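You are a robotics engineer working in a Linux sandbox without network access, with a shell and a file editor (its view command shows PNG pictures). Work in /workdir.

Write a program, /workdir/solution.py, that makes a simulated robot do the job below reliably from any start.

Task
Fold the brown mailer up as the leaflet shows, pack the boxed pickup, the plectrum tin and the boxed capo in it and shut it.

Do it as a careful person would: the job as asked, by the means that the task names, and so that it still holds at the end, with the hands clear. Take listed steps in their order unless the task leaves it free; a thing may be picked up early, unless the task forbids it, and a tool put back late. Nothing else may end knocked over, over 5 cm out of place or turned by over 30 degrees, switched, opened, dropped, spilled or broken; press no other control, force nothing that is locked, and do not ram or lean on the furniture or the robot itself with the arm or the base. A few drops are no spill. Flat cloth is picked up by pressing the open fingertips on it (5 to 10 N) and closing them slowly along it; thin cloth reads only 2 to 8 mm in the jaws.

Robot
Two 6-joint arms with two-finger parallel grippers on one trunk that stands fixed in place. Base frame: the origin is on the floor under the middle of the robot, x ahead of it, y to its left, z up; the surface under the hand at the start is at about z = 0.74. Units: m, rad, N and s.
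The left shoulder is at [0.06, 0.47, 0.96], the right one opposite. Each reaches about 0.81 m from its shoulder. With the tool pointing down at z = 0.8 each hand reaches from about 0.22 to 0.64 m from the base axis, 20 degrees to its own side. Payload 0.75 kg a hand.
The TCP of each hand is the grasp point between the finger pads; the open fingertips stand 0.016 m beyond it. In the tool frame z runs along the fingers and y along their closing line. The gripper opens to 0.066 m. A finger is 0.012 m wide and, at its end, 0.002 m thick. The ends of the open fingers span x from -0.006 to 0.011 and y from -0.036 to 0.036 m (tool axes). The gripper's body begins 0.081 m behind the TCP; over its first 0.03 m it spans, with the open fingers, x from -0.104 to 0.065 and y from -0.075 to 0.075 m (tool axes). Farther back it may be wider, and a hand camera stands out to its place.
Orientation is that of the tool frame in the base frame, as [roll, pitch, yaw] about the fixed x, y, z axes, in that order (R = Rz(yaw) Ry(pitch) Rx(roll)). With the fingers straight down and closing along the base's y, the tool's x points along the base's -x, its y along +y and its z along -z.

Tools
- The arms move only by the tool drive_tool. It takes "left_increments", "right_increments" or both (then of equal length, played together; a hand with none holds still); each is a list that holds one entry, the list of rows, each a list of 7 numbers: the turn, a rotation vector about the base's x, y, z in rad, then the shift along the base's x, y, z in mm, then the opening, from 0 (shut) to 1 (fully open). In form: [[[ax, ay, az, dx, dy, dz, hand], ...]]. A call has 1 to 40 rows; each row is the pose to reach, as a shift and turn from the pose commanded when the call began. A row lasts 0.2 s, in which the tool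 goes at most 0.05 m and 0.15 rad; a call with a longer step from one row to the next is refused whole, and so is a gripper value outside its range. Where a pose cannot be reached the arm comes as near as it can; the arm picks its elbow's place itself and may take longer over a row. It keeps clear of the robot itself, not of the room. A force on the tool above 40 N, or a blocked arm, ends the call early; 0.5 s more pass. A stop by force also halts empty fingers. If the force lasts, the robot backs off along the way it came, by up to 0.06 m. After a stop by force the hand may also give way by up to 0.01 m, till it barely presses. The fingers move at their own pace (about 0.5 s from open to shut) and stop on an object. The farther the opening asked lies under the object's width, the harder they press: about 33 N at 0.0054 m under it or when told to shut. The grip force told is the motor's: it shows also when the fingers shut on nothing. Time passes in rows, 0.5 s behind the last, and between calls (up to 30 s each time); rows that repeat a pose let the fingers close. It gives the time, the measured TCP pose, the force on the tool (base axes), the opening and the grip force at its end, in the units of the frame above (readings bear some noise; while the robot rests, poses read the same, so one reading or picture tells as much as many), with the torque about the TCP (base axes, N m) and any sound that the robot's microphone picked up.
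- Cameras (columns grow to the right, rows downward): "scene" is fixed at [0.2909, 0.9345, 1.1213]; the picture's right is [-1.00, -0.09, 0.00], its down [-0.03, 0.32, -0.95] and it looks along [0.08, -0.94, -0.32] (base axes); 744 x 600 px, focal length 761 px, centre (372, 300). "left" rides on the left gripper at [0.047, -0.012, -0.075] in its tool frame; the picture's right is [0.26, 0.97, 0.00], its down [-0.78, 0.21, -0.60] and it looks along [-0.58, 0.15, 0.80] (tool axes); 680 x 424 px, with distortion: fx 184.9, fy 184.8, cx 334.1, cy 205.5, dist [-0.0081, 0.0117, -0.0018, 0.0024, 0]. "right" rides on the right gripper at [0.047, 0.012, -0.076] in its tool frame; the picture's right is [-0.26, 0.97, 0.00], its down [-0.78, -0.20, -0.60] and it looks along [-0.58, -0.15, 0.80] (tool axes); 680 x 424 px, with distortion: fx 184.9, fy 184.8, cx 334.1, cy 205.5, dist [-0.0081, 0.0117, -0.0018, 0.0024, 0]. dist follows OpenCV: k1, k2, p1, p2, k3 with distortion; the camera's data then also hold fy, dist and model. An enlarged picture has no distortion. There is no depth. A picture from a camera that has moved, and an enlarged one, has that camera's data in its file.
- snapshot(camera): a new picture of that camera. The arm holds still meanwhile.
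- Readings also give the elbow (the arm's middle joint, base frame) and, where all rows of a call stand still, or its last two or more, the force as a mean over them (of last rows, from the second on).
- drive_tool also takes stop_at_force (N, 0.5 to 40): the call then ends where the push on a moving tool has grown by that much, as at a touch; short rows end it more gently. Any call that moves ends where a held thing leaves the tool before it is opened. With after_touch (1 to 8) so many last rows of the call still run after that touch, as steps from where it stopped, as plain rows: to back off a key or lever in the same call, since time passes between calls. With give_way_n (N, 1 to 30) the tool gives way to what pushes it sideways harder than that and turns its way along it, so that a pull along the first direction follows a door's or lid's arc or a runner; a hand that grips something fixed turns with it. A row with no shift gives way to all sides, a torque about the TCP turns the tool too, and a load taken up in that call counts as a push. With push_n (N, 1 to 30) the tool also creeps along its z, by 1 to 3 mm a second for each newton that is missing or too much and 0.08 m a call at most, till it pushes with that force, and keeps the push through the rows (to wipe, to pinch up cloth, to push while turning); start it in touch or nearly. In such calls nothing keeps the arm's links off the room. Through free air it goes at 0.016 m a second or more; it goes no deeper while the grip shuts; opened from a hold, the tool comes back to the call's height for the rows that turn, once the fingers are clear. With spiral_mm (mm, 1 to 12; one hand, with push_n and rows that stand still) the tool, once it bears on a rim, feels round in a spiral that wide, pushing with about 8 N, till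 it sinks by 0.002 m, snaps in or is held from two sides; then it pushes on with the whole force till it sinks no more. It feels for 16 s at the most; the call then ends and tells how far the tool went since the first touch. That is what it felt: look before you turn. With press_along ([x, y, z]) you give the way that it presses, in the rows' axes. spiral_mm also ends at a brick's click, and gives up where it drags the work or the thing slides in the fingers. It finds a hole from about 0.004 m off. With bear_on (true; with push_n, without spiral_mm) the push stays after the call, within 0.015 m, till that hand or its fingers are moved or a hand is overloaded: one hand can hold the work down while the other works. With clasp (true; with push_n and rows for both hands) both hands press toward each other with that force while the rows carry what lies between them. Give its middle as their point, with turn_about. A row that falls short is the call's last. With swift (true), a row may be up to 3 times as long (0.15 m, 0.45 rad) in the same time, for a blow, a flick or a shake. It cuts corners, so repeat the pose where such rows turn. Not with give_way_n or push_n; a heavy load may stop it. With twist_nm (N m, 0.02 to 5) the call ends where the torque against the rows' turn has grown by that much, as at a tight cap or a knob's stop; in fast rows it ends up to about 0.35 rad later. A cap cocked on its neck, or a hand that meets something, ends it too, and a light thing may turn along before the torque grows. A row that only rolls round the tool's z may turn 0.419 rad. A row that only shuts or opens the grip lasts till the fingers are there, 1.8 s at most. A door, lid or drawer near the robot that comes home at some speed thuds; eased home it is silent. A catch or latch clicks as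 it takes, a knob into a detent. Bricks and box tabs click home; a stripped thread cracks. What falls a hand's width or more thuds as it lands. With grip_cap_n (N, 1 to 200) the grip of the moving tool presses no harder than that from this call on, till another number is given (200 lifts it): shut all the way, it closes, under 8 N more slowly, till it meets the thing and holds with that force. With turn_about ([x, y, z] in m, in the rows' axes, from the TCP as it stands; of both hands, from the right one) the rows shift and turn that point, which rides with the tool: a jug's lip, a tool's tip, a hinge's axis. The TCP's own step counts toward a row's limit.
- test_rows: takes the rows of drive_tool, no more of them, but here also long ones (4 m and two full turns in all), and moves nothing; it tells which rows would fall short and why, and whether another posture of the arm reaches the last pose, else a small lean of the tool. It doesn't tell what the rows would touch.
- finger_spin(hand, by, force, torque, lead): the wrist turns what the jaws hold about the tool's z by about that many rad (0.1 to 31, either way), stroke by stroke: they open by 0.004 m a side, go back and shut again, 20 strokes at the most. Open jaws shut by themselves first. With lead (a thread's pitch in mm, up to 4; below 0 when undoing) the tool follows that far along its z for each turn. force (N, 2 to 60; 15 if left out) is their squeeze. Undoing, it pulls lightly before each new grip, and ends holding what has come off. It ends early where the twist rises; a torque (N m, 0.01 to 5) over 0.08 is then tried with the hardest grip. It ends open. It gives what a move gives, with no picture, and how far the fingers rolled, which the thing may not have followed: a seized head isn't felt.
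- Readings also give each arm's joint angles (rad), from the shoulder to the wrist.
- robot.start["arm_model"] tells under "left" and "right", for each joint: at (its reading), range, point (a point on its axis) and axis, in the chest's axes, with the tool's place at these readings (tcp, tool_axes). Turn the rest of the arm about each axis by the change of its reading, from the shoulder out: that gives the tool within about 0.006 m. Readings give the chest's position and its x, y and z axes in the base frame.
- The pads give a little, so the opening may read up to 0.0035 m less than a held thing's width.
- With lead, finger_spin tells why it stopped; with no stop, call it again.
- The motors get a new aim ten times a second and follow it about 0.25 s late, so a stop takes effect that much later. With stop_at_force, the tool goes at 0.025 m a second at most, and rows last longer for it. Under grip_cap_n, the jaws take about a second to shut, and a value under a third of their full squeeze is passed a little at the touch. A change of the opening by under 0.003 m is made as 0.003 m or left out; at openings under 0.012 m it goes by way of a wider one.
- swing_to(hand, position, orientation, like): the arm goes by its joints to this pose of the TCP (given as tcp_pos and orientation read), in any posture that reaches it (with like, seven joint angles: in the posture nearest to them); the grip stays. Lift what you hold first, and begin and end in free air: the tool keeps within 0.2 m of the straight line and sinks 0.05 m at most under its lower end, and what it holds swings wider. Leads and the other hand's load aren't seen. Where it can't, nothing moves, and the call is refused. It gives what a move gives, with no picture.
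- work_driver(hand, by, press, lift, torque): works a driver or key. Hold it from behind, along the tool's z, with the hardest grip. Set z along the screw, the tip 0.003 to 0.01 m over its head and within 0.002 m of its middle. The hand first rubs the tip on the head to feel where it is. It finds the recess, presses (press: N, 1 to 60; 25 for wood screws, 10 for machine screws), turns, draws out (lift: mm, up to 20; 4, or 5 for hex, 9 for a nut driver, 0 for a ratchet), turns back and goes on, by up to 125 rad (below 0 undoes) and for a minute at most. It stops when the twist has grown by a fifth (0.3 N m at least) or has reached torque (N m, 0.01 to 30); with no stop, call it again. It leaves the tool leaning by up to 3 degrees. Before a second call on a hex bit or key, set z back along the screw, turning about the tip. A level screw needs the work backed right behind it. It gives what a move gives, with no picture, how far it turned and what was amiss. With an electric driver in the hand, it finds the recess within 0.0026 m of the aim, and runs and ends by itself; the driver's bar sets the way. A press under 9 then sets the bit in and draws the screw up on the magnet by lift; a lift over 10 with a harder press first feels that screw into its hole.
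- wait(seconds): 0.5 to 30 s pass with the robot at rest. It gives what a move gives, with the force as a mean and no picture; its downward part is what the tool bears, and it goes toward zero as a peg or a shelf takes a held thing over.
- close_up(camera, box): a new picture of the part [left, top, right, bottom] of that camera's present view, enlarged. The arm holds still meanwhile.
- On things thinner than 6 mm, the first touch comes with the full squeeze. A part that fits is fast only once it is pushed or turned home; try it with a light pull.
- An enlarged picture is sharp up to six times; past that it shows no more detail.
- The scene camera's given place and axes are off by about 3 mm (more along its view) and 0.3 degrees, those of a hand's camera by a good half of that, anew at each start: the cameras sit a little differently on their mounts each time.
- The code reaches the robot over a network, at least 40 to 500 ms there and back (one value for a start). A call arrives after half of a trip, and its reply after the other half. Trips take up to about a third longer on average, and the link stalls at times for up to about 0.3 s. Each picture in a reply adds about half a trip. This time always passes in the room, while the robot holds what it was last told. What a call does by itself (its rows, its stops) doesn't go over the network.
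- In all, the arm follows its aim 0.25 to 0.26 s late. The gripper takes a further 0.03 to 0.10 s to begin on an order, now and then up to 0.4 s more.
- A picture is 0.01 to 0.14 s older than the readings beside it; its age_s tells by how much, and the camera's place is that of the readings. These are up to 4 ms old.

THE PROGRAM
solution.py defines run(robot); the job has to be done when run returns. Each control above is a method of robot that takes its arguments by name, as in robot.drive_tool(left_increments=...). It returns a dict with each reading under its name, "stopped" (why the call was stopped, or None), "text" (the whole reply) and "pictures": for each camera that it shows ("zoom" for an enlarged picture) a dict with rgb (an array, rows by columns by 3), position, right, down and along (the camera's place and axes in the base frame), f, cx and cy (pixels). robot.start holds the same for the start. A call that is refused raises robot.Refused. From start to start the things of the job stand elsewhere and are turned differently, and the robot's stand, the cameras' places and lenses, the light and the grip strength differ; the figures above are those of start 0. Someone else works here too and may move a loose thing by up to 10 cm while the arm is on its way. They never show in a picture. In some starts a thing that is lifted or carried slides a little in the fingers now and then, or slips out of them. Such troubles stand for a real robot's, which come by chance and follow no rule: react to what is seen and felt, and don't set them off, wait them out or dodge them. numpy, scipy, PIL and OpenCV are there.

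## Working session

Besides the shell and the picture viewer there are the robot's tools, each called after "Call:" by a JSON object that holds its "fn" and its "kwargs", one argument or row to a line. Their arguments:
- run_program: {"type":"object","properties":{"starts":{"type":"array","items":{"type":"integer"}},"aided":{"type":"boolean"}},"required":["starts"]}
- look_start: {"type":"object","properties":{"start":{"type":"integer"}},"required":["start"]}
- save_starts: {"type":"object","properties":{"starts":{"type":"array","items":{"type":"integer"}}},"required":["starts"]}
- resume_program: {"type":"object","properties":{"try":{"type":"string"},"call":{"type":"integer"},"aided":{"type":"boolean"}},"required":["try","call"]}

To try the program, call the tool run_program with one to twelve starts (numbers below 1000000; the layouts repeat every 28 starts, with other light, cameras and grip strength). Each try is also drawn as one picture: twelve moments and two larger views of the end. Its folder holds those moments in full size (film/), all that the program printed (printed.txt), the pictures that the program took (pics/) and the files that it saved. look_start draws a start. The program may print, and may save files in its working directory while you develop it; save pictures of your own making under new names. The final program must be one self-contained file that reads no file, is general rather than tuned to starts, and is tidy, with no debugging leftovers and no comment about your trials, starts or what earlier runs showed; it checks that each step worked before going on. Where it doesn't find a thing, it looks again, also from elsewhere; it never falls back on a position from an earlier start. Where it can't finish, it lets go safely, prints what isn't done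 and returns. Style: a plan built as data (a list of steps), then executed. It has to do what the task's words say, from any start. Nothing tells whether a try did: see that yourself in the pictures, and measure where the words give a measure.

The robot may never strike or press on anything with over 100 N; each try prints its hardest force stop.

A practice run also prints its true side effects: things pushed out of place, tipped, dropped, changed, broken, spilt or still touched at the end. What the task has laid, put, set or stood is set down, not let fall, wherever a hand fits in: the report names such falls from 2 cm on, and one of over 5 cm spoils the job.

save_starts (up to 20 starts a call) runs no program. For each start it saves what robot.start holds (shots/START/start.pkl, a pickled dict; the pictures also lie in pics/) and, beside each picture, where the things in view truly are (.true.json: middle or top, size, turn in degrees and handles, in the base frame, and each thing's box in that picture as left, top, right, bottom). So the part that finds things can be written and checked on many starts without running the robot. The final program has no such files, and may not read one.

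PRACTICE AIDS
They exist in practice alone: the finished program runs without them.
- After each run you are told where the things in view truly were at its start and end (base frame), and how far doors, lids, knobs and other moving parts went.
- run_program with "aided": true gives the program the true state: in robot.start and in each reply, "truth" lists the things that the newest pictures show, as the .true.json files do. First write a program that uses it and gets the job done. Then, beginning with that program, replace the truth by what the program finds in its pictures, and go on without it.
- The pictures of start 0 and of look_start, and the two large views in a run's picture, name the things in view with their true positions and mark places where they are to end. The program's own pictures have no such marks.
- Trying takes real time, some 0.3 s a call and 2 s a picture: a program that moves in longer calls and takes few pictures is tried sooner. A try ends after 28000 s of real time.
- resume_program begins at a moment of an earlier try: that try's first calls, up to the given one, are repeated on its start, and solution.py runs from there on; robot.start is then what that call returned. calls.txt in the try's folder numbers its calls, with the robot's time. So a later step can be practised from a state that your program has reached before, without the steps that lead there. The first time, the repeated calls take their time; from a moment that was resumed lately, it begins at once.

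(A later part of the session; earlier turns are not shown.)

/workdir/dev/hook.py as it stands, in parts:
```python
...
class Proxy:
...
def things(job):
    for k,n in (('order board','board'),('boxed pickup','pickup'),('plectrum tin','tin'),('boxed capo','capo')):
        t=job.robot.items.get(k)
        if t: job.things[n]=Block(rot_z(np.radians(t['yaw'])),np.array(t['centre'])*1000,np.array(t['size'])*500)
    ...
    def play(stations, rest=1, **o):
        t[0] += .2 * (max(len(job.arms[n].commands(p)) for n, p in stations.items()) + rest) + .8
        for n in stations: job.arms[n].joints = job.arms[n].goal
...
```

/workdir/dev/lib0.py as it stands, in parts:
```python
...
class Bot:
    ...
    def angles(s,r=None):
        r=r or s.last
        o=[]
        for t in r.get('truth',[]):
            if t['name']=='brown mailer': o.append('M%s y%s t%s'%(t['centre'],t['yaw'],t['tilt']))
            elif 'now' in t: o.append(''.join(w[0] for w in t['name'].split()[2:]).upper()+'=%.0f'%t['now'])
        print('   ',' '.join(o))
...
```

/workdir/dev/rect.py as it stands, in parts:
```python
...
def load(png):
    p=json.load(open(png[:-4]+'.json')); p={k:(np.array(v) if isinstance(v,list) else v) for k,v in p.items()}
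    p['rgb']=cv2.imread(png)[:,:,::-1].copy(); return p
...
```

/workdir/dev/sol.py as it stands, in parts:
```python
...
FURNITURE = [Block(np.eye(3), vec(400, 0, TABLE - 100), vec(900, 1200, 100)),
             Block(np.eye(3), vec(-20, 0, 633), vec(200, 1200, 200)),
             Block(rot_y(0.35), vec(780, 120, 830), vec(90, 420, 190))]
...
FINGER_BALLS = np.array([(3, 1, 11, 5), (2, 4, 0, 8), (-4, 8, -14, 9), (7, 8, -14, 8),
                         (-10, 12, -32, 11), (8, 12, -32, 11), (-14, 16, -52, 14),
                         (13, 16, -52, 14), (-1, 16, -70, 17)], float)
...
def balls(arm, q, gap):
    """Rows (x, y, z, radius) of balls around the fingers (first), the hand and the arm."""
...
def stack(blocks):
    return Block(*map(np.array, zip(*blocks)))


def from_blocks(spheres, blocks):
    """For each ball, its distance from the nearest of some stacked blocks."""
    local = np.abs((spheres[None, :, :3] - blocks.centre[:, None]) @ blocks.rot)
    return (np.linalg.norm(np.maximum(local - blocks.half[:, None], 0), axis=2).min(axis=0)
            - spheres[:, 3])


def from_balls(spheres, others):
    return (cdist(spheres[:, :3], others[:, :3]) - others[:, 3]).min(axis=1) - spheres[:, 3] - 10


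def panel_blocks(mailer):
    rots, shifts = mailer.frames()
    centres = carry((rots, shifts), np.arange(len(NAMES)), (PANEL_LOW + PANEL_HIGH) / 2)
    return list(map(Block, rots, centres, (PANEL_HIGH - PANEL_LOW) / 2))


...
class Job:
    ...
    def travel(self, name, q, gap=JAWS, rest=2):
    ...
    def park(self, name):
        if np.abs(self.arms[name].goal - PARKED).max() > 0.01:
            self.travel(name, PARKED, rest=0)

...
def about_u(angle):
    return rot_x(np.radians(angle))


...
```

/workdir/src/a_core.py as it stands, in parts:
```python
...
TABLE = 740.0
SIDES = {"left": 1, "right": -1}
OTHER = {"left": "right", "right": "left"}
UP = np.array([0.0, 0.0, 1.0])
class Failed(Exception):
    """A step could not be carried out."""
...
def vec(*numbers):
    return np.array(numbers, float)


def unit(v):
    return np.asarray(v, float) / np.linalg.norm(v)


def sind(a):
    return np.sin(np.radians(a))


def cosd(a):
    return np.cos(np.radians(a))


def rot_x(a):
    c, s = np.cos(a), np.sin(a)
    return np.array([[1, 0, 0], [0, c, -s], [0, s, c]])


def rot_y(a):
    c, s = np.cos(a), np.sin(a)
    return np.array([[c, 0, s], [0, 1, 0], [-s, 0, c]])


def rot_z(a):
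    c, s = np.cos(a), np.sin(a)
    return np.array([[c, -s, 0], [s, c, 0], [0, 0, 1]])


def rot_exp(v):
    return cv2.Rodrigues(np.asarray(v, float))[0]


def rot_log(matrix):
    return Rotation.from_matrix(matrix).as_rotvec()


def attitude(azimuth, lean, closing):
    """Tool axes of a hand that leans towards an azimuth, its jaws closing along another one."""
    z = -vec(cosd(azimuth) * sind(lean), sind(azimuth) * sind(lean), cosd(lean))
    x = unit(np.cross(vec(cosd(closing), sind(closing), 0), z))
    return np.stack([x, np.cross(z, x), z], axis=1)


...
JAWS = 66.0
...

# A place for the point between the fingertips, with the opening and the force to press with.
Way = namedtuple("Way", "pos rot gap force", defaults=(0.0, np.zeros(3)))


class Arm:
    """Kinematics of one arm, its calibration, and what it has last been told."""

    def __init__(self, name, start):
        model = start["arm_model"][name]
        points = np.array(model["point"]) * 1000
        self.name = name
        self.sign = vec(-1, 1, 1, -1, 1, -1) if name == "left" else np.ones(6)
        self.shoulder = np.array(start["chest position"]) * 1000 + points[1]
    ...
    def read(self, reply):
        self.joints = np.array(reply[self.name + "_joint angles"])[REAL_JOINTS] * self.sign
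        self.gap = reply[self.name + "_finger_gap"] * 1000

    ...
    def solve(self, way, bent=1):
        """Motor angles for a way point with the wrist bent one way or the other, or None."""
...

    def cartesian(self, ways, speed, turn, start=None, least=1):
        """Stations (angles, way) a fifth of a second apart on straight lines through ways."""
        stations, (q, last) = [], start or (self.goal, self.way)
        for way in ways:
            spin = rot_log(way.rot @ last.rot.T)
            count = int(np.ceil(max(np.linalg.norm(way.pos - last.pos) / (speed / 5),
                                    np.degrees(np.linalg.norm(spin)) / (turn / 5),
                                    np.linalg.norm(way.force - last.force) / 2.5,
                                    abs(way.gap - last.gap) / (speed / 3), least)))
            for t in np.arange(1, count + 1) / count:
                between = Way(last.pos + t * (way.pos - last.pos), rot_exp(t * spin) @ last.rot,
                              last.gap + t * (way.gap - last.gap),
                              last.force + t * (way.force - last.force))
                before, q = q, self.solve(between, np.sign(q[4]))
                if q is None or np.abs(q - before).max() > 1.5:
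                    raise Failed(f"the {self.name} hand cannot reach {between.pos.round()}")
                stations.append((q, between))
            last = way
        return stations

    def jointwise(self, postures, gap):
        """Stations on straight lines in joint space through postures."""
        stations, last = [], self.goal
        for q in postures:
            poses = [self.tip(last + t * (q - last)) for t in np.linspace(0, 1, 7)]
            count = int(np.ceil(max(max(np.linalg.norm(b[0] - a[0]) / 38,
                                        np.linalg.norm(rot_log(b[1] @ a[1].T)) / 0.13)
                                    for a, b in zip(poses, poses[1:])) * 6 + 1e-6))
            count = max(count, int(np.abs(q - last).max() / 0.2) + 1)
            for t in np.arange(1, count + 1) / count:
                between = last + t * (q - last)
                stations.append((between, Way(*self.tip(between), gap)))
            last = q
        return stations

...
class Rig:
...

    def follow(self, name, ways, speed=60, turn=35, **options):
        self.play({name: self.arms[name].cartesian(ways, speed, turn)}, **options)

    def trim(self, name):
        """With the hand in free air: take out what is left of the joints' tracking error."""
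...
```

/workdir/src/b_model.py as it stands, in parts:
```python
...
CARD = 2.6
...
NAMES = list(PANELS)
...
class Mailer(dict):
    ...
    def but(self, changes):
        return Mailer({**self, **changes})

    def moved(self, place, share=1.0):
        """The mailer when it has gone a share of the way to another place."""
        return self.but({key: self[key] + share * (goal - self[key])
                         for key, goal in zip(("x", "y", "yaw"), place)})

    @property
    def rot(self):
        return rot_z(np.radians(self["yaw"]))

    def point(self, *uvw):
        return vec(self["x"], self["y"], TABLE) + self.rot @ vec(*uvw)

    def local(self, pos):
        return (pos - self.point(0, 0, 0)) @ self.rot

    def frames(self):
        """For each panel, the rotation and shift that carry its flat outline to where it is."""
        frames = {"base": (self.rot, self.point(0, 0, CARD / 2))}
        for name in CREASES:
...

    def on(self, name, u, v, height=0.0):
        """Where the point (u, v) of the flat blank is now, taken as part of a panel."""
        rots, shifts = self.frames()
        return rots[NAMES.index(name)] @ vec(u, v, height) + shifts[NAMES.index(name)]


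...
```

```bash
cd /workdir; sed -i 's/cv2.imwrite(.dev\/m.png./cv2.imwrite("dev\/r.png"/' dev/lay.py; python3 dev/lay.py; python3 - <<'P'
import pickle,numpy as np
L=pickle.load(open('/workdir/dev/layouts.pkl','rb'))
for s,d in L.items():
    M=d['M']; b=d.get('order board')
    if b is None: print(s,'no board',[k for k in d]); continue
    R,c,h=b; P=np.array([c+R@(h*[a,k,0]) for a,k in((1,1),(1,-1),(-1,-1),(-1,1))])
    print(s,'M %.0f %.0f %.0f'%(M['x'],M['y'],M['yaw']),'B %.0f %.0f long axis %.0f'%(c[0],c[1],(np.degrees(np.arctan2(R[1,1],R[0,1]))+90)%180-90),'x %.0f..%.0f y %.0f..%.0f'%(P[:,0].min(),P[:,0].max(),P[:,1].min(),P[:,1].max()))
P
```

```text
0 M 319 145 -7 B 322 -189 long axis 17 x 188..456 y -286..-92
1 M 308 75 21 B 354 -284 long axis 42 x 221..487 y -413..-155
2 no board ['M', 'boxed pickup', 'plectrum tin', 'boxed capo']
3 M 316 243 34 B 377 -195 long axis -19 x 242..512 y -296..-94
4 M 324 123 -34 B 362 -234 long axis 1 x 241..483 y -301..-167
5 M 316 123 -17 B 426 -236 long axis -9 x 297..555 y -319..-153
6 M 335 203 37 B 421 -134 long axis -14 x 289..553 y -226..-42
7 no board ['M', 'boxed pickup', 'plectrum tin', 'boxed capo']
8 no board ['M', 'boxed pickup', 'plectrum tin', 'boxed capo']
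9 M 285 149 19 B 390 -242 long axis 65 x 280..500 y -378..-106
10 M 348 236 4 B 416 -152 long axis -30 x 280..552 y -268..-36
11 M 338 235 13 B 481 -188 long axis -36 x 346..616 y -311..-65
12 M 349 96 13 B 467 -209 long axis 20 x 332..602 y -311..-107
13 M 284 104 22 B 348 -289 long axis 58 x 229..467 y -425..-153
14 M 338 289 5 B 312 -144 long axis 21 x 177..447 y -248..-40
15 M 299 243 -26 B 411 -179 long axis -66 x 303..519 y -315..-43
16 no board ['M', 'boxed pickup', 'plectrum tin', 'boxed capo']
17 M 326 37 18 B 358 -315 long axis 36 x 223..493 y -438..-192
18 M 312 187 37 B 332 -205 long axis 89 x 265..399 y -326..-84
19 M 404 171 28 B 430 -199 long axis -11 x 300..560 y -286..-112
20 no board ['M', 'boxed pickup', 'plectrum tin', 'boxed capo']
21 M 370 291 -15 B 346 -140 long axis -79 x 259..433 y -270..-10
22 M 368 244 8 B 434 -135 long axis -59 x 316..552 y -271..1
23 M 311 141 23 B 414 -229 long axis 37 x 279..549 y -353..-105
24 M 288 138 -15 B 354 -299 long axis 9 x 225..483 y -382..-216
25 M 294 119 -10 B 315 -288 long axis 49 x 187..443 y -421..-155
26 M 310 74 9 B 327 -339 long axis -43 x 195..459 y -468..-210
27 M 380 251 10 B 358 -144 long axis -13 x 226..490 y -234..-54
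```

View /workdir/dev/r.png

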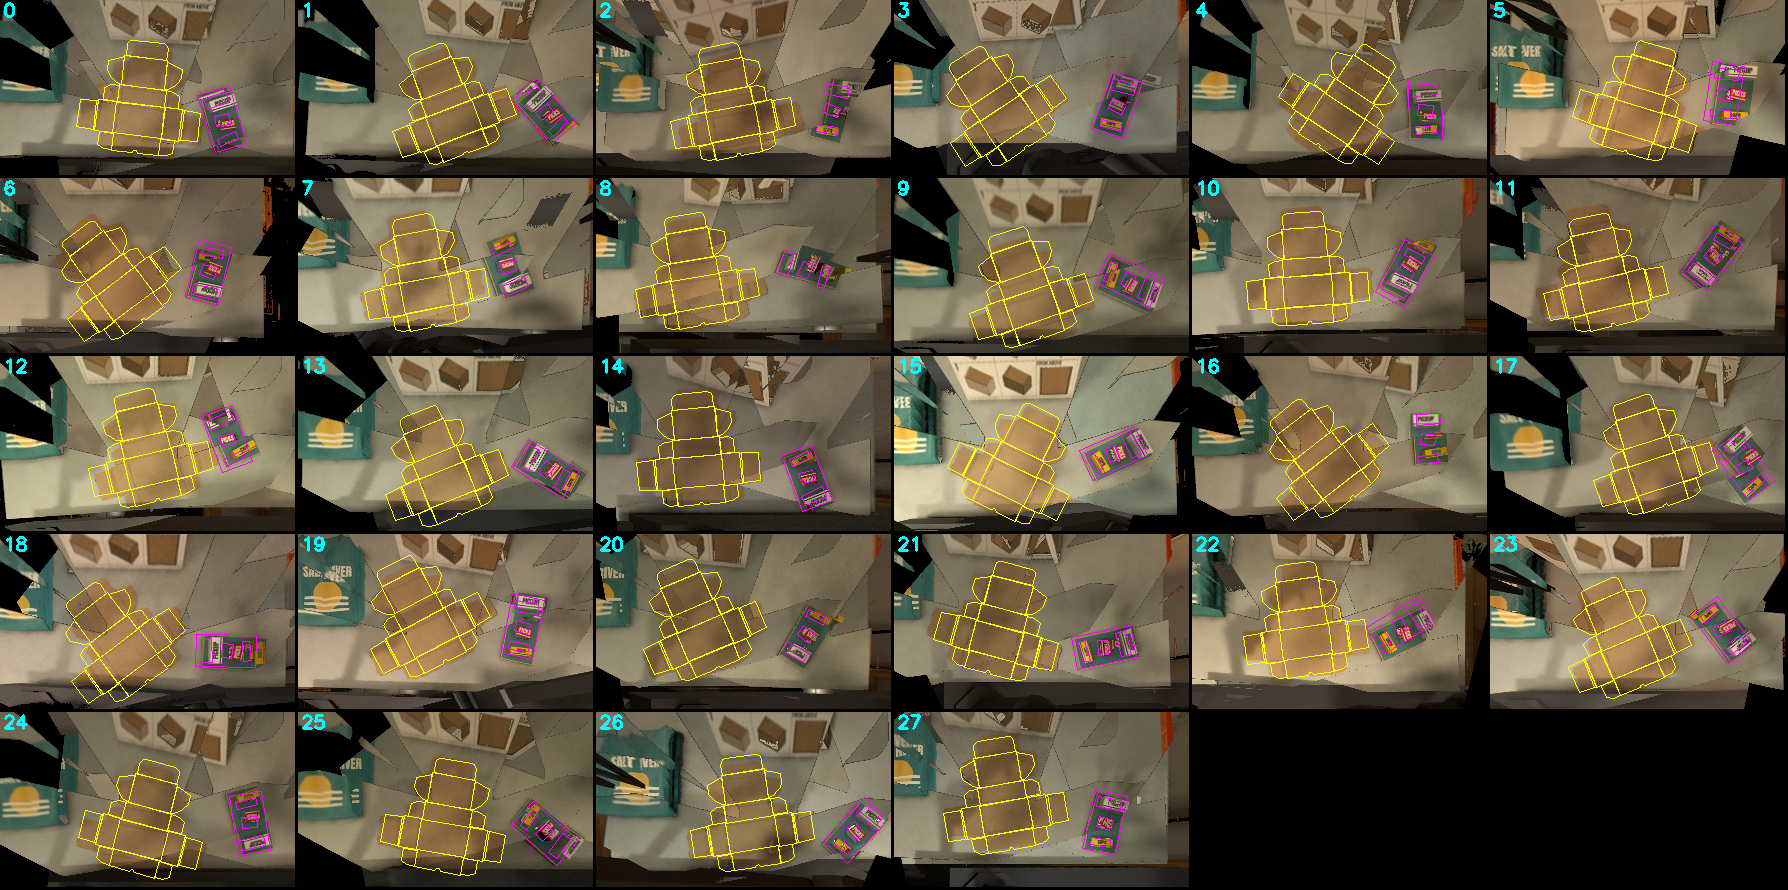

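```bash
cd /workdir
for r in 066 067 068; do echo "#### $r"; sed -n '/^RESUME = (/,$p' runs/${r}_start2/solution.py; done; grep -v '^ *$' runs/066_start2/printed.txt | cut -c1-170; grep -v '^ *$' runs/067_start2/printed.txt | cut -c1-170 | head -30
```

```text
#### 066
RESUME = ('065_start2',194)
def front_ears(m,side):
    s=SIDES[side]
    return [ear_in(m,'front',side,135,(az,az),lean,40,10) for lean in (12,25) for az in (90,135,180,45)]
def flaps(m,side): return [flap_roll(m,side,u,t,sp) for u,t in ((-10,10),(-5,5)) for sp in (0,180,-180)]
def hold_wall(job,name,*tasks):
    s=SIDES[name]
    c=best_hold(job,name,[wall_top(job.mailer,name,v*s,sl,8) for v in (30,50,65) for sl in (25,35,45,15)],tasks)
    get_ready(job,c); carry_on(job,name,c.stroke[1:3],40)
    release(job,OTHER[name]); job.park(OTHER[name]); carry_on(job,name,c.stroke[3:])
def shift(job,name,d,force):
    w=job.arms[name].way; job.rig.follow(name,[w._replace(pos=w.pos+d,force=force)],40)
def do_flap(job,side):
    h=OTHER[side]
    c=best_choice(job,side,flaps(job.mailer,side)); get_ready(job,c); carry_on(job,side,c.stroke[1:2])
    shift(job,h,0*UP,0*UP); shift(job,h,50*UP,0*UP); zoom(job,'lifted')
    job.rig.follow(side,[c.stroke[2].way]); zoom(job,'in')
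    shift(job,h,-50*UP,0*UP); shift(job,h,0*UP,-8*UP); zoom(job,'under'); cp(job,'under')
    carry_on(job,side,c.stroke[3:13],40); zoom(job,'over'); carry_on(job,side,c.stroke[13:],25,rest=2); zoom(job,'squeezed')
    catch_tabs(job,side); zoom(job,'caught'); print('click',seat_tabs(job,side)); zoom(job,'done')
def experiment(job):
    print('click',seat_tabs(job,'right')); zoom(job); sync(job)
    release(job,'left'); job.park('left')
    go(job,'right',[wall_side(job.mailer,'right',u,t,0) for u,t in ((-10,25),)],40)
    draw_along(job,'right',(370,-35,0)); zoom(job,'moved'); print(mstr(job.mailer))
    do_flap(job,'left'); job.park('left'); release(job,'right'); job.park('right'); zoom(job); sync(job); cp(job,'box')
#### 067
RESUME = ('066_start2',237)
def shut(moments): return [Moment(w._replace(gap=0.),m) for w,m in moments]
def experiment(job):
    job.mailer=job.mailer.but({'back':89,'front':89}); things(job); a=job.arms['right']
    for name,v in (('pickup',-50),('tin',50),('capo',0)):
        b=job.things.pop(name); rest=job.things; job.things={}
        put=best_choice(job,'right',[put_in(job.mailer,b,v)],either=False)
        c=best_choice(job,'right',[pick_up(job.mailer,b,t) for t in (0,180)],either=False); job.things=rest
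        get_ready(job,c); carry_on(job,'right',c.stroke[1:2],50,grip_cap_n=12); carry_on(job,'right',c.stroke[2:3],100,rest=6); print('gap',a.gap,job.rig.reply['right_finger_force'])
        carry_on(job,'right',c.stroke[3:],70); hz(job,'right')
        job.travel('right',put.start,0.); carry_on(job,'right',shut(put.stroke[1:2])); job.rig.trim('right'); carry_on(job,'right',shut(put.stroke[2:3])); carry_on(job,'right',shut(put.stroke[3:4]),20,rest=2); hz(job,'right'); ftip(job,'right')
        carry_on(job,'right',put.stroke[4:5],100,rest=3); carry_on(job,'right',put.stroke[5:]); hz(job,'right')
        for k,t in job.robot.items.items():
            if name in k: print(k,job.mailer.local(np.array(t['centre'])*1000),t['yaw'],t['tilt'])
    job.rig.follow('right',[a.way],grip_cap_n=200); job.park('right'); zoom(job); sync(job); cp(job,'packed')
#### 068
RESUME = ('067_start2',290)
def hold_side(job,name,*tasks):
    c=best_hold(job,name,[wall_side(job.mailer,name,u,t,8) for u,t in ((-10,25),(-20,15),(0,35))],tasks); get_ready(job,c); carry_on(job,name,c.stroke[1:],40)
def wings(m,side): return [wing_roll(m,side,l,13) for l in (60,72,50)]
def experiment(job):
    for n in ('pickup','tin','capo'): job.things.pop(n,None)
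    tucks=[tuck_fold(job.mailer,'right',sl,118) for sl in (25,35,15)]
    hold_side(job,'left',tucks,wings(job.mailer.but({'tuck':59}),'right'))
    go(job,'right',tucks,50); job.park('right'); zoom(job,'tuck',(0,0,110),500); adopt_truth(job); cp(job,'tuck')
    for side in ('right','left'):
        if side=='left':
            release(job,'left'); job.park('left'); hold_side(job,'right',wings(job.mailer,'left'))
        rest=go(job,side,wings(job.mailer,side),45,upto=2)
        watch(job,side,rest[:8],45,side,2); carry_on(job,side,rest[8:]); hz(job,side); job.park(side); zoom(job,'wing',(0,0,110),500); adopt_truth(job); cp(job,'wing')
    release(job,'right'); job.park('right'); sync(job); cp(job,'ready')
    a=best_choice(job,'right',[tuck_in(job.mailer,v,az,l) for v in (-20,-40) for l in (50,40) for az in (-150,-130,-170)]); get_ready(job,a)
    watch(job,'right',a.stroke[1:7],35,'scene',2); cp(job,'half')
    b=best_choice(job,'left',[lid_press(job.mailer,v,az,l) for v in (35,50) for l in (20,35) for az in (90,60,120)]); get_ready(job,b)
    carry_on(job,'left',b.stroke[1:2],35); in_step(job,{'right':a.stroke[7:10],'left':b.stroke[2:5]},25); zoom(job,'in')
    carry_on(job,'right',a.stroke[10:]); job.park('right'); zoom(job,'left alone'); carry_on(job,'left',b.stroke[5:7],25,rest=3); zoom(job,'pressed'); cp(job,'pressed')
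    carry_on(job,'left',b.stroke[7:],25); zoom(job,'free')
  HEARD 197 click, click
click True
  199  T: x=394 y=94 yaw=2 RO=90 RBE=90 RT=80 front=88 RFE=90 RI=99 lid=2 LBE=78 LFE=86
  right 15 at [-10. -95.  42.] lean 25 az -180 close 90 cam [-0.9  0.  -0.4] q345 [-0.4  1.   1.3]
  207 moved T: x=372 y=-37 back=88 RO=90 RBE=90 RT=80 front=88 RFE=90 RI=100 lid=2 LFE=86
front=88 back=84 lid=2 LFE=86 LBE=78 RFE=90 RBE=90 RO=90 RT=80 RI=99 x=370 y=-35
  left 8 at [ -5. 226.  18.] lean 44 az 95 close 85 cam [-1.   0.  -0.1] q345 [-1.5  0.7  1.1]
  213 lifted T: x=372 y=-41 z=47 back=88 RO=90 RBE=90 RT=80 front=88 RFE=90 RI=100 lid=2
  215 in T: x=375 y=-43 z=47 back=88 RO=90 RBE=90 RT=80 front=88 RFE=90 RI=101
  218 under T: x=374 y=-41 back=88 RO=90 RBE=90 RT=79 front=88 RFE=90 RI=101 LO=11 LT=6 LI=5
== CP 218 under t=689
  221 over T: x=372 y=-41 RO=90 RBE=90 RT=79 RFE=90 RI=101 LO=88 LBE=89 LT=93 LFE=89 LI=27
  223 squeezed T: x=373 y=-40 z=4 tilt=2 RO=90 RBE=90 RT=79 front=88 RFE=90 RI=101 LO=89 LBE=90 LT=86 LFE=90 LI=81
  227 caught T: x=373 y=-42 RO=90 RBE=90 RT=79 front=88 RFE=90 RI=101 LO=90 LBE=90 LT=78 LFE=90 LI=101
  HEARD 228 click, click
click False
  233 done T: x=373 y=-42 RO=90 RBE=90 RT=79 RFE=90 RI=101 LO=90 LBE=90 LT=95 LFE=90 LI=85
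  237  T: x=373 y=-42
== CP 237 box t=741
  right 14 at [ -1. -47.  20.] lean 20 az 144 close -90 cam [1.  0.1 0.3] q345 [-0.3  1.3 -1.9]
  right 14 at [ 239. -272.    9.] lean 16 az -102 close -12 cam [0.2 0.9 0.3] q345 [0.3 1.1 1.8]
gap 41.8 9.9
  243  T: x=373 y=-42 back=89 RO=90 RBE=90 RT=78 front=89 RFE=90 RI=101 lid=2
  250  T: x=373 y=-41 back=89 RO=90 RBE=90 RT=78 front=89 RFE=90 RI=101 lid=2 LFE=90 LI=85
    right finger [ -0.6 -27.9   9.8] err [0.3 0.5 1.8] gap 41.8 F [-4.2 -4.1  7.1]
  253  T: x=373 y=-41 back=89 RO=90 RBE=90 RT=78 front=89 RFE=90 RI=101 lid=2 LT=95
boxed pickup [ 13.8 -50.4  14. ] 180.0 0
  right 14 at [-1. 47. 20.] lean 20 az -144 close -90 cam [ 1.  -0.1  0.3] q345 [-0.2  0.8 -1.9]
  right 14 at [  88. -235.   14.] lean 16 az -110 close -20 cam [0.3 0.9 0.3] q345 [0.3 0.7 2. ]
gap 41.4 9.7
  260  T: x=373 y=-41 back=89 RO=90 RBE=90 RT=78 front=89 RFE=90 RI=101 lid=2
  267  T: x=373 y=-41 back=89 RO=90 front=89 RFE=90 RI=101 lid=2 LO=90 LBE=90 LT=95 LFE=90 LI=85
    right finger [-1.3 27.6  7.1] err [-0.3 -1.  -1.2] gap 41.4 F [-5.1 -9.   4.5]
  270  T: x=373 y=-41 back=89 RT=78 front=89 lid=2 LO=90 LBE=90 LT=95 LFE=90 LI=85
plectrum tin [12.2 45.6 11. ] 180.0 0
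  right 14 at [-1. -0. 16.] lean 16 az 180 close -90 cam [1.  0.  0.3] q345 [-0.3  1.  -1.9]
  right 14 at [  15. -217.   13.] lean 16 az -99 close -9 cam [0.1 1.  0.3] q345 [0.4 0.6 1.9]
gap 29.5 9.7
  277  T: x=373 y=-41 back=89 RO=90 RBE=90 RT=78 front=89 RFE=90 RI=101 lid=2
  284  T: x=373 y=-41 back=89 RO=90 RBE=90 RT=78 front=89 RFE=90 RI=101 LO=90 LBE=90 LFE=90 LI=85
    right finger [  0.8 -15.6  10.3] err [ 1.8 -0.9  2.3] gap 29.5 F [-0.1 -1.   6.1]
  287  T: x=373 y=-42 back=89 RO=90 RT=78 front=89 RFE=90 RI=101 LO=90 LT=94 LFE=90 LI=86
boxed capo [16.5 -3.4 11. ] 180.0 0
  290  T: x=373 y=-42
== CP 290 packed t=866
```

```bash
cd /workdir; cp -r src dev/src_old9; cp dev/hook.py dev/hook_old9.py
python3 - <<'P'
s=open('src/a_core.py').read()
s=s.replace('''# A place for the point between the fingertips, with the opening and the force to press with.
Way = namedtuple("Way", "pos rot gap force", defaults=(0.0, np.zeros(3)))''','''# A place for the point between the fingertips, with the opening, the force to press with,
# the speed (mm/s) on the way there and the seconds to stay.
Way = namedtuple("Way", "pos rot gap force speed stay", defaults=(0.0, np.zeros(3), 45.0, 0.0))''')
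a=s.index('    def cartesian(self'); b=s.index('    def jointwise')
s=s[:a]+'''    def cartesian(self, ways, start=None, least=1):
        """Stations (angles, way) a fifth of a second apart on straight lines through ways."""
        stations, (q, last) = [], start or (self.goal, self.way)
        for way in ways:
            spin = rot_log(way.rot @ last.rot.T)
            count = int(np.ceil(max(np.linalg.norm(way.pos - last.pos) / (way.speed / 5),
                                    np.linalg.norm(spin) / 0.125,
                                    np.linalg.norm(way.force - last.force) / 2.5,
                                    abs(way.gap - last.gap) / (way.speed / 3), least)))
            for t in np.arange(1, count + 1) / count:
                between = Way(last.pos + t * (way.pos - last.pos), rot_exp(t * spin) @ last.rot,
                              last.gap + t * (way.gap - last.gap),
                              last.force + t * (way.force - last.force))
                before, q = q, self.solve(between, np.sign(q[4]))
                if q is None or np.abs(q - before).max() > 1.5:
                    raise Failed(f"the {self.name} hand cannot reach {between.pos.round()}")
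                stations.append((q, between))
            stay = max(way.stay, 0.6 * ((way.gap > 0) != (last.gap > 0)))
            stations += stations[-1:] * round(stay * 5)
            last = way
        return stations

'''+s[b:]
s=s.replace('''    def follow(self, name, ways, speed=60, turn=35, **options):
        self.play({name: self.arms[name].cartesian(ways, speed, turn)}, **options)''','''    def follow(self, name, *ways, **options):
        self.play({name: self.arms[name].cartesian(ways)}, **options)''')
open('src/a_core.py','w').write(s)
P
cat > src/g_stroke.py <<'E'
# ------------------------------------------------------------------ strokes

# One moment of a stroke: the hand's way point, the mailer as it should then be, and whether
# the stroke pauses there for something else to happen.
Moment = namedtuple("Moment", "way mailer pause", defaults=(False,))
Choice = namedtuple("Choice", "score name stroke start swept")
HALF_ROLL = np.diag([-1.0, -1.0, 1.0])
STIFF = 335  # nearer than this to its shoulder, an arm is too stiff to press gently


def at(mailer, place, rot, gap=0.0, finger=0, force=(0, 0, 0)):
    """A moment with the fingertips, or that of one finger, at a place; all in the mailer's axes."""
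    rot = mailer.rot @ rot
    pos = mailer.point(*place) - rot[:, 1] * finger * gap / 2
    return Moment(Way(pos, rot, gap, mailer.rot @ vec(*force)), mailer)


def grip(mailer, panel, u, v, heading, gap=0.0, force=(0, 0, 0), back=0.0):
    """A moment with the jaws about a panel; the hand lies towards a heading on the flat blank."""
    axes = mailer.axes(panel)
    z = -axes @ vec(cosd(heading), sind(heading), 0)
    rot = np.stack([np.cross(axes[:, 2], z), axes[:, 2], z], axis=1)
    return Moment(Way(mailer.on(panel, u, v) - z * back, rot, gap, mailer.rot @ vec(*force)), mailer)


def slowly(moments, speed=25.0):
    return [moment._replace(way=moment.way._replace(speed=speed)) for moment in moments]


def stay(moment, seconds=0.8):
    return moment._replace(way=moment.way._replace(stay=seconds))


def pause(moment):
    return moment._replace(pause=True)


def rate(arm, stroke, bent, others, around):
    """A stroke with the room (mm) that an arm has all along it, or None if there is none."""
    postures = []
    for moment in stroke:
        q = arm.solve(moment.way, bent)
        if q is None or (postures and np.abs(q - postures[-1]).max() > 1.3):
            return None
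        postures.append(q)
    postures, swept = np.array(postures), []
    worst = 120 * min((postures - arm.limits[0]).min(), (arm.limits[1] - postures).min(),
                      (postures[:, 2].min() - arm.crook - 0.13) * 0.6,
                      (np.abs(postures[:, 4]).min() - 0.2) * 0.6)
    for q, moment in zip(postures, stroke):
        spheres = balls(arm, q, moment.way.gap)
        below = stack(FURNITURE[:1] + panel_blocks(moment.mailer))
        worst = min(worst, from_blocks(spheres, around).min() + 5, from_balls(spheres, others).min(),
                    from_blocks(spheres[2 * len(FINGER_BALLS):], below).min() + 5)
        if worst < 0:
            return None
        swept.append(spheres)
    return Choice(worst, arm.name, stroke, postures[0], np.array(swept))


def choices(job, name, strokes, others=None, handled=(), enough=14):
    """The strokes that an arm has room for, best first; earlier ones are preferred."""
    others = job.standing(OTHER[name]) if others is None else others
    around = stack(FURNITURE[1:] + [job.things[key] for key in job.things if key not in handled])
    found = []
    for rank, stroke in enumerate(strokes):
        rolled = [moment._replace(way=moment.way._replace(rot=moment.way.rot @ HALF_ROLL))
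                  for moment in stroke]
        for option, bent in itertools.product((stroke, rolled), (1, -1)):
            choice = rate(job.arms[name], option, bent, others, around)
            if choice:
                twist = abs(choice.start[5]) / 3 + max(abs(choice.start[3]) - 2, 0) + 3 * (1 - bent)
                found.append(choice._replace(score=min(choice.score, 15) - 0.3 * rank - twist))
        if found and max(choice.score for choice in found) > enough - 0.3 * rank:
            break
    return sorted(found, key=lambda choice: -choice.score)


def best_choice(job, name, strokes, **wishes):
    for choice in choices(job, name, strokes, **wishes):
        return choice
    raise Failed(f"no room for the {name} hand")


def best_pair(job, strokes):
    """A stroke for each hand, such that they have room when they pass each moment together."""
    best = (0, None)
    for pair in itertools.product(*(
            choices(job, name, strokes[name], job.parked(OTHER[name]), enough=99)[:12]
            for name in SIDES)):
        apart = min(from_balls(*spheres).min() for spheres in zip(pair[0].swept, pair[1].swept))
        score = min(apart, 15) + sum(choice.score + 15 for choice in pair)
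        if apart > 0 and score > best[0]:
            best = (score, pair)
    if best[1] is None:
        raise Failed("no room for both hands")
    return best[1]


def best_hold(job, name, options, *tasks):
    """The way of holding the mailer that leaves the other hand most room for its coming strokes."""
    works = [choices(job, OTHER[name], strokes, job.parked(name), enough=99) for strokes in tasks]
    best = Choice(-99, *[None] * 4)
    for rank, option in enumerate(options if all(works) else []):
        for hold in choices(job, name, [option]):
            score = min([max(min(work.score + 6,
                                 from_balls(hold.swept[-1], np.concatenate(work.swept)).min())
                             for work in task) for task in works], default=15)
            score = min(score, hold.score + 6, 15) - 0.03 * rank if score > 0 else -99
            best = max(best, hold._replace(score=score), key=lambda choice: choice.score)
        if best.score > 13:
            break
    if best.stroke is None:
        raise Failed(f"no room for the {name} hand to hold the mailer")
    return best


class Stroke:
    """A chosen stroke under way; making one takes the hand to its first moment."""

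    def __init__(self, job, choice):
        self.job, self.name, self.moments = job, choice.name, choice.stroke[1:]
        job.travel(choice.name, choice.start, choice.stroke[0].way.gap)
        job.rig.trim(choice.name)
        job.confirm(choice.name)

    def phase(self):
        """Take the moments up to the next pause."""
        end = next((i + 1 for i, moment in enumerate(self.moments) if moment.pause), None)
        phase, self.moments = self.moments[:end], self.moments[end:] if end else []
        return phase

    def go(self, **options):
        carry_on(self.job, self.name, self.phase(), **options)
        return self


def carry_on(job, name, moments, **options):
    """Follow moments of a stroke; if the other hand holds the mailer, it braces against them."""
    other = job.arms[OTHER[name]]
    stations = {name: job.arms[name].cartesian([moment.way for moment in moments])}
    if other.way.force[2] < 0 and job.holding[other.name]:
        yielding = rot_z(other.goal[0])[:, 1]
        stations[other.name] = [
            (other.goal, other.way._replace(
                force=UP * other.way.force[2] - 0.75 * yielding * (yielding @ way.force)))
            for _, way in stations[name]]
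    job.rig.play(stations, **options)
    job.mailer = moments[-1].mailer


def perform(job, name, strokes, **wishes):
    """Make the best of some strokes, up to its first pause."""
    return Stroke(job, best_choice(job, name, strokes, **wishes)).go()


def in_step(job, *choices):
    """The hands make their strokes, passing each moment together."""
    strokes = [Stroke(job, choice) for choice in choices]
    stations = {stroke.name: [] for stroke in strokes}
    for moments in zip(*(stroke.moments for stroke in strokes)):
        legs = [(job.arms[name], [moment.way], part[-1] if part else None)
                for (name, part), moment in zip(stations.items(), moments)]
        count = max(len(arm.cartesian([ways[0]._replace(gap=(start or [0, arm.way])[1].gap, stay=0)],
                                      start)) for arm, ways, start in legs)
        for arm, ways, start in legs:
            stations[arm.name] += arm.cartesian(ways, start, count)
    job.rig.play(stations)
    job.mailer = moments[0].mailer


def let_go(job, name):
    """Ease off, open jaws that are pinching, and draw the hand back along its fingers."""
    if job.holding[name]:
        way = job.arms[name].way._replace(force=np.zeros(3))
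        opened = way if job.holding[name] == "table" else way._replace(gap=36.0)
        job.holding[name] = None
        job.rig.follow(name, way, opened, opened._replace(pos=way.pos - way.rot[:, 2] * 45), rest=0)
    job.park(name)
E
cat > src/h_fold.py <<'E'
# ------------------------------------------------------------------ strokes that hold and move

def anchors(m, name, places, press, later):
    """Ways to press the mailer down at one of some places, while it takes some later shapes."""
    for (u, v), lean, turn, across in itertools.product(
            places, (30, 42, 15, 52), (0, -25, 25, -50, 50), (1, 0)):
        azimuth = bearing(shoulder_of(name) - m.point(u, v, 0)) - m["yaw"] + turn
        rot = attitude(azimuth, lean, azimuth + 90 * across)
        level = CARD + 5 * sind(lean) * across
        moments = [at(m, (u, v, level + height), rot, 24.0 * across, force=-UP * force)
                   for height, force in ((25, 0), (0, 0), (0, press))]
        yield moments[:2] + [pause(moments[2])] + [Moment(moments[2].way, shape) for shape in later]


def blank_drag(name, shapes, v, lean):
    """Press on the flat blank, and draw it through some places."""
    points = [shape.point(0, v, CARD + 5 * sind(lean) - 1) for shape in shapes]
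    azimuth = bearing(shoulder_of(name) - np.mean(points, axis=0))
    rot = attitude(azimuth, lean, azimuth + 90)
    pull = unit(points[-1] - points[0] + UP * 1e-6) * 1.8 - UP * 6
    return ([Moment(Way(points[0] + UP * rise, rot, 0.0, -UP * press), shapes[0])
             for rise, press in ((35, 0), (0, 0), (0, 6))]
            + [Moment(Way(point, rot, 0.0, pull), shape) for point, shape in zip(points, shapes)]
            + [Moment(Way(points[-1], rot, 0.0, pull, stay=0.8), shapes[-1])]
            + [Moment(Way(points[-1] + UP * rise, rot), shapes[-1]) for rise in (0, 35)])


def board_push(m, board, onward, distance, lean):
    """Open fingertips push on the middle of an edge of the board."""
    rot = attitude(bearing(onward), lean, bearing(onward) + 90)
    edge = vec(*board.centre[:2], TABLE + 3.5) - onward * (np.abs(onward @ board.rot) @ board.half)
    return [Moment(Way(edge + onward * (along - 6) + UP * rise, rot, JAWS, onward * push), m)
            for along, rise, push in ((-14, 50, 0), (-14, 0, 0), (0, 0, 0), (distance / 8, 0, 1.2),
                                      (distance, 0, 1.2), (distance - 14, 0, 0),
                                      (distance - 14, 50, 0))]


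def wall_top(m, side, v, slant):
    """Pinch the front wall from its top edge, set it upright and press it on the table."""
    def moment(angle, gap=0.0, back=0.0, press=0.0):
        return grip(m.but({"front": angle}), "front", -100, v * SIDES[side],
                    SIDES[side] * (180 - slant), gap, -UP * press, back)

    return ([moment(m["front"], 45, 62), moment(m["front"], 45), pause(moment(m["front"]))]
            + [moment(angle) for angle in np.linspace(m["front"], 90, 3)[1:]]
            + [moment(90, press=8)])


def wall_side(m, side, u, tilt, place):
    """Pinch a finished side wall from above, draw the mailer to a place and press it down."""
    def moment(share, height=42.0, gap=0.0, press=0.0):
        return at(m.moved(place, share), (u, 94.8 * SIDES[side], height),
                  about_v(-tilt) @ attitude(0, 0, 90), gap, force=-UP * press)

    return [moment(0, 88, 34), moment(0, 42, 34), moment(0), moment(0.5), pause(moment(1)),
            moment(1, press=8)]


def back_stop(m, side, lean, azimuth):
    """Shut fingers stand on the table behind the back wall, so that the mailer cannot slide."""
    s = SIDES[side]
    return slowly([at(m, (69 + away, 68 * s, height), attitude(azimuth * s, lean, azimuth * s),
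                      force=-UP * press) for away, height, press
                   in ((20, 30, 0), (12, 9, 0), (0, 7, 0), (0, 0, 0), (0, 0, 10))], 30)


# ------------------------------------------------------------------ strokes that fold the box

RELAXING = 30.0  # seconds for which a crease is held, so that it springs back less


def ear_lift(m, wall, side, lean, push):
    """A fingertip pushes on the edge of an ear that lies flat, and takes it up by friction."""
    s, ear = SIDES[side], f"{side} {wall} ear"
    u = 82 if wall == "back" else -82

    def moment(angle, outside, rise, share, press=0.0):
        turn = about_w(90 * s)
        rot = turn @ about_v(6 - 0.3 * angle) @ attitude(90, lean * s, 0)
        radial, onward = vec(cosd(angle), 0, sind(angle)), vec(-sind(angle), 0, cosd(angle))
        place = 56.4 * radial + vec(outside, 0, rise + 5 * sind(abs(lean)))
        force = onward * min(angle / 11, 1.3) * (share > 0) - radial * push * share - UP * press
        return at(m.but({ear: angle}), vec(u, 94.8 * s, 0) + turn @ place, rot, 56.0, 1, turn @ force)

    return ([moment(0, 5, 25, 0), moment(0, 5, 6, 0), moment(0, 5, 0, 0, 3),
             stay(moment(0, -1, 0, 1, 3)), stay(moment(0, -1, 0, 1))]
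            + slowly([moment(angle, -1 - angle / 15, 0, 1) for angle in (5, 12, 24, 36, 48)])
            + [stay(moment(48, -4.2, 0, 1), 0.6), moment(34, -3, 0, 0.6), moment(22, -2, 0, 0),
               moment(22, 9, 0, 0), moment(22, 9, 20, 0)])


def ear_raise(m, wall, side, slant, peak, bend):
    """Pinch an ear that stands a little off the table, and raise its wall by it."""
    s, ear, out = SIDES[side], f"{side} {wall} ear", 1 if wall == "back" else -1
    heading = np.degrees(np.arctan2(s * cosd(slant), out * sind(slant)))

    def moment(angle):
        lifting = np.interp(angle, (0, 15, 30, 50), (0, 4, 2.5, 2.5))
        shape = m.but({wall: angle, ear: np.interp(angle, (0, peak), (45, bend))})
        return grip(shape, ear, 106 * out, 120 * s, heading,
                    force=lifting * vec(-out * sind(angle), 0, cosd(angle)))

    held = moment(m[wall]).way
    lower = vec(*held.pos[:2], max(TABLE + 6 + 5 * abs(held.rot[2, 0]),
                                   m.on(ear, 106 * out, 120 * s)[2] - 14))
    return ([Moment(Way(lower + held.rot[:, 1] * 17 + m.rot[:, 1] * s * away + UP * rise,
                        held.rot, 34.0), m) for away, rise in ((42, 25), (42, 2), (8, 0))]
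            + [moment(angle) for angle in np.linspace(m[wall], peak, 5)])


def wing_over(m, side, slant, place):
    """Pinch a wing, draw the blank to a place by it, and fold the back wall far over."""
    s, peak = SIDES[side], 150

    def moment(shape, angle, lid=0.0, gap=0.0, back=0.0, press=0.0):
        return grip(shape.but({"back": angle, "lid": lid}), side + " wing", 210, 118 * s,
                    s * (90 - slant), gap, -UP * press, back)

    end, start, lid = m.moved(place), m["back"], m["lid"]
    beyond, there = (end.moved(end.point(u, 0, 0)[:2]) for u in (-7, -30))
    over = [moment(beyond.moved(there.point(0, 0, 0)[:2], share), angle, bent, press=press)
            for share, angle, bent, press in ((0.4, 80, 7, 0), (0.8, 98, 8, 0), (1, 116, 6, 2),
                                              (1, 134, 3, 3), (1, peak, 0, 4))]
    return ([moment(m, start, lid, 45, 55), moment(m, start, lid, 45), pause(moment(m, start, lid)),
             moment(m, 62), moment(beyond, 62), *over[:-1], pause(over[-1]),
             pause(moment(there, peak, 0, JAWS)), pause(moment(there, peak, 0, press=2))]
            + [moment(there, angle) for angle in (134, 112, 91)]
            + [moment(end, 91), moment(end, 91, 0, 45), moment(end, 85, 0, 45, 55)])


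def wall_press(m, lean, azimuth, closing):
    """Shut fingers press the back wall further over, where it lies nearly flat already."""
    def moment(angle, rise=0.0, press=0.0):
        shape = m.but({"back": angle, "lid": 0.0})
        return at(shape, shape.local(shape.on("back", 131, 15, -3.5)) + UP * rise,
                  attitude(azimuth, lean, closing), force=-UP * press)

    start = m["back"]
    return [moment(start, 45), pause(moment(start, 0, 2)),
            *slowly([stay(moment(161, 0, 3.5), RELAXING), pause(moment(start, 0, 2))], 30),
            moment(start, 45)]


def ear_in(m, wall, side, azimuths, lean, height, standoff):
    """Shut fingers push an ear round the end of its standing wall, and beyond its place."""
    s, ear, out, peak = SIDES[side], f"{side} {wall} ear", 1 if wall == "back" else -1, 135

    def moment(angle, spare=0.0, reach=44.0, rise=0.0, load=0.0):
        shape = m.but({ear: angle})
        azimuth = s * np.interp(angle, (0, peak), azimuths) + m["yaw"]
        pos = shape.on(ear, out * (61.5 + height), s * (94.8 + reach), -standoff - spare)
        return Moment(Way(pos + UP * rise, attitude(azimuth, lean, azimuth + 90), 0.0,
                          shape.axes(ear)[:, 2] * load), shape)

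    start, rest = min(m[ear], 40) - 6, 0.6 * peak
    return ([moment(start, 8, 85, 25), moment(start, 8, 80), moment(start, 5)]
            + [moment(angle, load=1.3) for angle in np.linspace(start + 15, peak, 7)]
            + [stay(moment(peak, load=1.3), RELAXING)]
            + [moment(angle, load=0.5) for angle in np.linspace(peak, rest, 4)[1:]]
            + [moment(rest, 14), moment(rest, 40, rise=35)])


def flap_roll(m, side, u, tilt, spin):
    """From under a side flap's tip: raise it, roll it over the ears and squeeze it flat."""
    s = SIDES[side]
    outer, top, inner = (f"{side} {name}" for name in ("outer", "top", "inner"))

    def moment(angles, reach, lean, gap=0.0, load=0.0, rise=0.0):
        shape = m.but(dict(zip((outer, top, inner), angles)))
        if angles[0] > 60:
            shape = shape.but({f"{side} {wall} ear": 90 for wall in ("front", "back")})
        tip = shape.on(inner, u, s * (176.3 + reach), -2.5) + UP * rise
        rot = (about_v(-tilt) @ attitude(90 * s, lean, 90)
               @ about_w(np.interp(angles[0], (30, 90), (spin, 0))))
        return at(shape, m.local(tip), rot, gap, -s, shape.axes(inner)[:, 2] @ m.rot * load)

    def astride(height, pull):
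        return at(moment((90, 90, 90), 0, 0).mailer, (u, 94.7 * s, height),
                  about_v(-tilt) @ attitude(0, 0, 90), force=UP * pull)

    flat = (0, 0, 0)
    return [moment(flat, 100, 44, rise=45), pause(moment(flat, 100, 44, rise=19)),
            pause(moment(flat, 50, 44, rise=19)),
            moment((16, 3, 3), 48, 44, load=0.8), moment((30, 6, 6), 48, 44, load=1),
            moment((45, 6, 6), 48, 40, load=1), moment((60, 6, 6), 48, 36, load=1),
            moment((75, 6, 6), 48, 31, load=1),
            moment((90, 6, 6), 48, 26, load=1.2), moment((91, 25, 13), 46, 12, 30, 2.5),
            moment((91, 50, 13), 44, 4, 66, 2.8), moment((91, 77, 13), 43, 0, 66, 3),
            stay(moment((91, 90, 30), 42, 0, 66, 2.5)),
            *slowly([moment((91, 90, 52), 41, 0, 44, 2), moment((91, 90, 68), 39, 0, 30, 1),
                     astride(41, 4), stay(astride(42, 6), 0.4)])]
E
cat > src/i_pack.py <<'E'
# ------------------------------------------------------------------ strokes that pack and shut

GRASP = about_v(-16) @ attitude(0, 0, -90)
GRIP_HEIGHT = 5.5


def packing(m, block, turn, v):
    """Take a thing across its width, carry it low and set it down in the mailer.

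    Near a side wall the hand leans away from that wall.
    """
    width, held, lean = 2 * block.half[1], block.rot @ about_w(turn), 12 * np.sign(v)
    grasp = block.centre + held @ vec(-4, 0, GRIP_HEIGHT - block.half[2])
    rot, back = m.rot @ about_u(lean) @ GRASP, m.rot @ about_u(lean) @ UP
    down = m.point(-1, v, CARD + block.half[1] * abs(sind(lean))) + back * GRIP_HEIGHT
    above = down + back * 84
    lifted, beside = grasp + UP * 28, m.point(-20, -165, 42)
    if m.local(grasp)[1] > -165:
        lifted[2] = above[2]
        beside = (lifted + above) / 2
    spin = rot_log(rot @ (held @ GRASP).T)
    return ([Moment(Way(grasp + UP * 55, held @ GRASP, width + 20), m),
             Moment(Way(grasp, held @ GRASP, width + 20), m, True),
             Moment(Way(grasp, held @ GRASP, speed=100, stay=1.2), m, True)]
            + [Moment(Way(lifted + t * (beside - lifted), rot_exp(t * spin) @ held @ GRASP,
                          speed=70), m) for t in (0, 0.33, 0.67, 1)]
            + [Moment(Way(vec(*beside[:2], above[2]), rot, speed=70), m),
               Moment(Way(above, rot, speed=70), m, True), Moment(Way(down + back * 8, rot), m),
               Moment(Way(down, rot, 0.0, -UP * 2, 20, 0.4), m),
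               Moment(Way(down, rot, width + 7, speed=100), m),
               Moment(Way(down + back * 30, rot, width + 7), m),
               Moment(Way(above + back * 10 - m.rot[:, 0] * 10, rot, width + 7), m)])


def tuck_fold(m, side, slant):
    """Pinch the tuck flap from its side, and turn it in while the lid stays where it is."""
    s, start, peak, rest = SIDES[side], m["tuck"], 118, 56

    def moment(angle, gap=0.0, back=0.0):
        return grip(m.but({"tuck": angle}), "tuck", 283, 56 * s, s * (90 - slant), gap, back=back)

    return ([moment(start, 40, 50), moment(start, 40)]
            + [moment(angle) for angle in np.linspace(start, peak, 5)]
            + [moment((peak + rest) / 2), moment(rest), moment(rest, 26), moment(rest, 26, 50)])


def wings_fold(m, side, slant):
    """For either hand: pinch a wing and turn it in, in turn with the other hand.

    The lid leans back meanwhile, so that the wings pass over the side walls.
    """
    def moment(right, left, lid, gap=0.0, back=0.0):
        shape = m.but({"right wing": right, "left wing": left, "lid": lid})
        return grip(shape, side + " wing", 200, 119 * SIDES[side], SIDES[side] * slant, gap,
                    back=back)

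    right, left, lid = m["right wing"], m["left wing"], m["lid"]
    return ([moment(right, left, lid, 40, 55), moment(right, left, lid, 40), moment(right, left, lid)]
            + [moment(angle, left, -6) for angle in (*np.linspace(right, 100, 5)[1:], 75, 50)]
            + [moment(50, angle, -6) for angle in (*np.linspace(left, 100, 5)[1:], 75)]
            + [moment(50, 50, 0), moment(50, 50, 0, 26), moment(50, 50, 0, 26, 55)])


def wings_squeeze(m, side, slant):
    """For either hand: roll a wing on, squeeze it flat against the lid and bend the lid by it."""
    s, wing = SIDES[side], side + " wing"

    def moment(angle, gap, load=0.0, lid=m["lid"], back=0.0):
        shape = m.but({"right wing": angle, "left wing": angle, "lid": lid})
        rot = grip(shape, "lid", 0, 0, s * (90 - slant)).way.rot
        tip = shape.on(wing, 200, 125 * s, -3 if gap else 1.5) - rot[:, 2] * back
        return Moment(Way(tip - rot[:, 1] * gap / 2, rot, gap, shape.axes(wing)[:, 2] * load), shape)

    start = min(m["right wing"], m["left wing"], 60) - 8
    return ([moment(start, 60, back=40), moment(start, 60), moment(72, 66, 1.2), moment(97, 66, 2.7),
             moment(120, 50, 3), moment(140, 36, 2), moment(156, 24, 1)]
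            + slowly([moment(174, 0, lid=lid) for lid in np.linspace(m["lid"], 68, 4)]
                     + [moment(152, 26, lid=54), moment(122, 44, lid=40)], 70)
            + [moment(90, 52, lid=32), moment(90, 52, lid=32, back=45)])


def lid_shut(m, v, lean):
    """Open jaws take the edge between lid and tuck flap, lead the flap in and press the lid home."""
    def moment(lid, tuck, on_lid=0.0, on_tuck=0.0, free=0.0, rise=0.0):
        shape = m.but({"lid": lid, "tuck": tuck})
        rear = shape.on("lid", 217, v, -2.5)
        span = (1 - free) * (rear - shape.on("tuck", 290, v, -2.5)) + free * JAWS * m.rot[:, 0]
        y, x, gap = unit(span), m.rot[:, 1], min(np.linalg.norm(span), JAWS)
        rot = np.stack([x, y, np.cross(x, y)], axis=1) @ about_v(lean)
        force = shape.axes("lid")[:, 2] * on_lid + shape.axes("tuck")[:, 2] * on_tuck
        return Moment(Way(rear - y * gap / 2 + UP * rise, rot, gap, force, 25), shape)

    lid, tuck = np.clip(m["lid"], 40, 50), m["tuck"]
    return [moment(lid, tuck, rise=45), moment(lid, tuck), moment(50, tuck + 8, 0.5, 0.4),
            moment(51, 80, 0.4, 1.6), moment(52, 100, 0.6, 2.8),
            stay(moment(52, 120, 1.0, 4.0)), moment(60, 120, 1.4, 4.0), moment(67, 116, 1.8, 3.6),
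            moment(69, 108, 3, free=0.5), moment(72, 108, 3, free=1), moment(80, 100, 4, free=1),
            moment(90, 90, 5, free=1), stay(moment(91, 90, 10, free=1), 3),
            moment(90, 90, free=1), moment(90, 90, free=1, rise=45)]
E
rm src/j_shut.py
python3 - <<'P'
s=open('/workdir/src/a_core.py').read()
s=s.replace('''def rot_exp(v):''','''def about_u(degrees):
    return rot_x(np.radians(degrees))


def about_v(degrees):
    return rot_y(np.radians(degrees))


def about_w(degrees):
    return rot_z(np.radians(degrees))


def bearing(v):
    return np.degrees(np.arctan2(v[1], v[0]))


def rot_exp(v):''')
s=s.replace('''class Arm:''','''def shoulder_of(name):
    return vec(60, 470 * SIDES[name], 0)


class Arm:''')
open('/workdir/src/a_core.py','w').write(s)
s=open('/workdir/src/b_model.py').read()
s=s.replace('''    def on(self, name''','''    def axes(self, name):
        return self.frames()[0][NAMES.index(name)]

    def on(self, name''')
s=s.replace('''    @property
    def rot(self):''','''    @property
    def place(self):
        return self["x"], self["y"], self["yaw"]

    @property
    def rot(self):''')
open('/workdir/src/b_model.py','w').write(s)
P
```

```text
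(no output)
```

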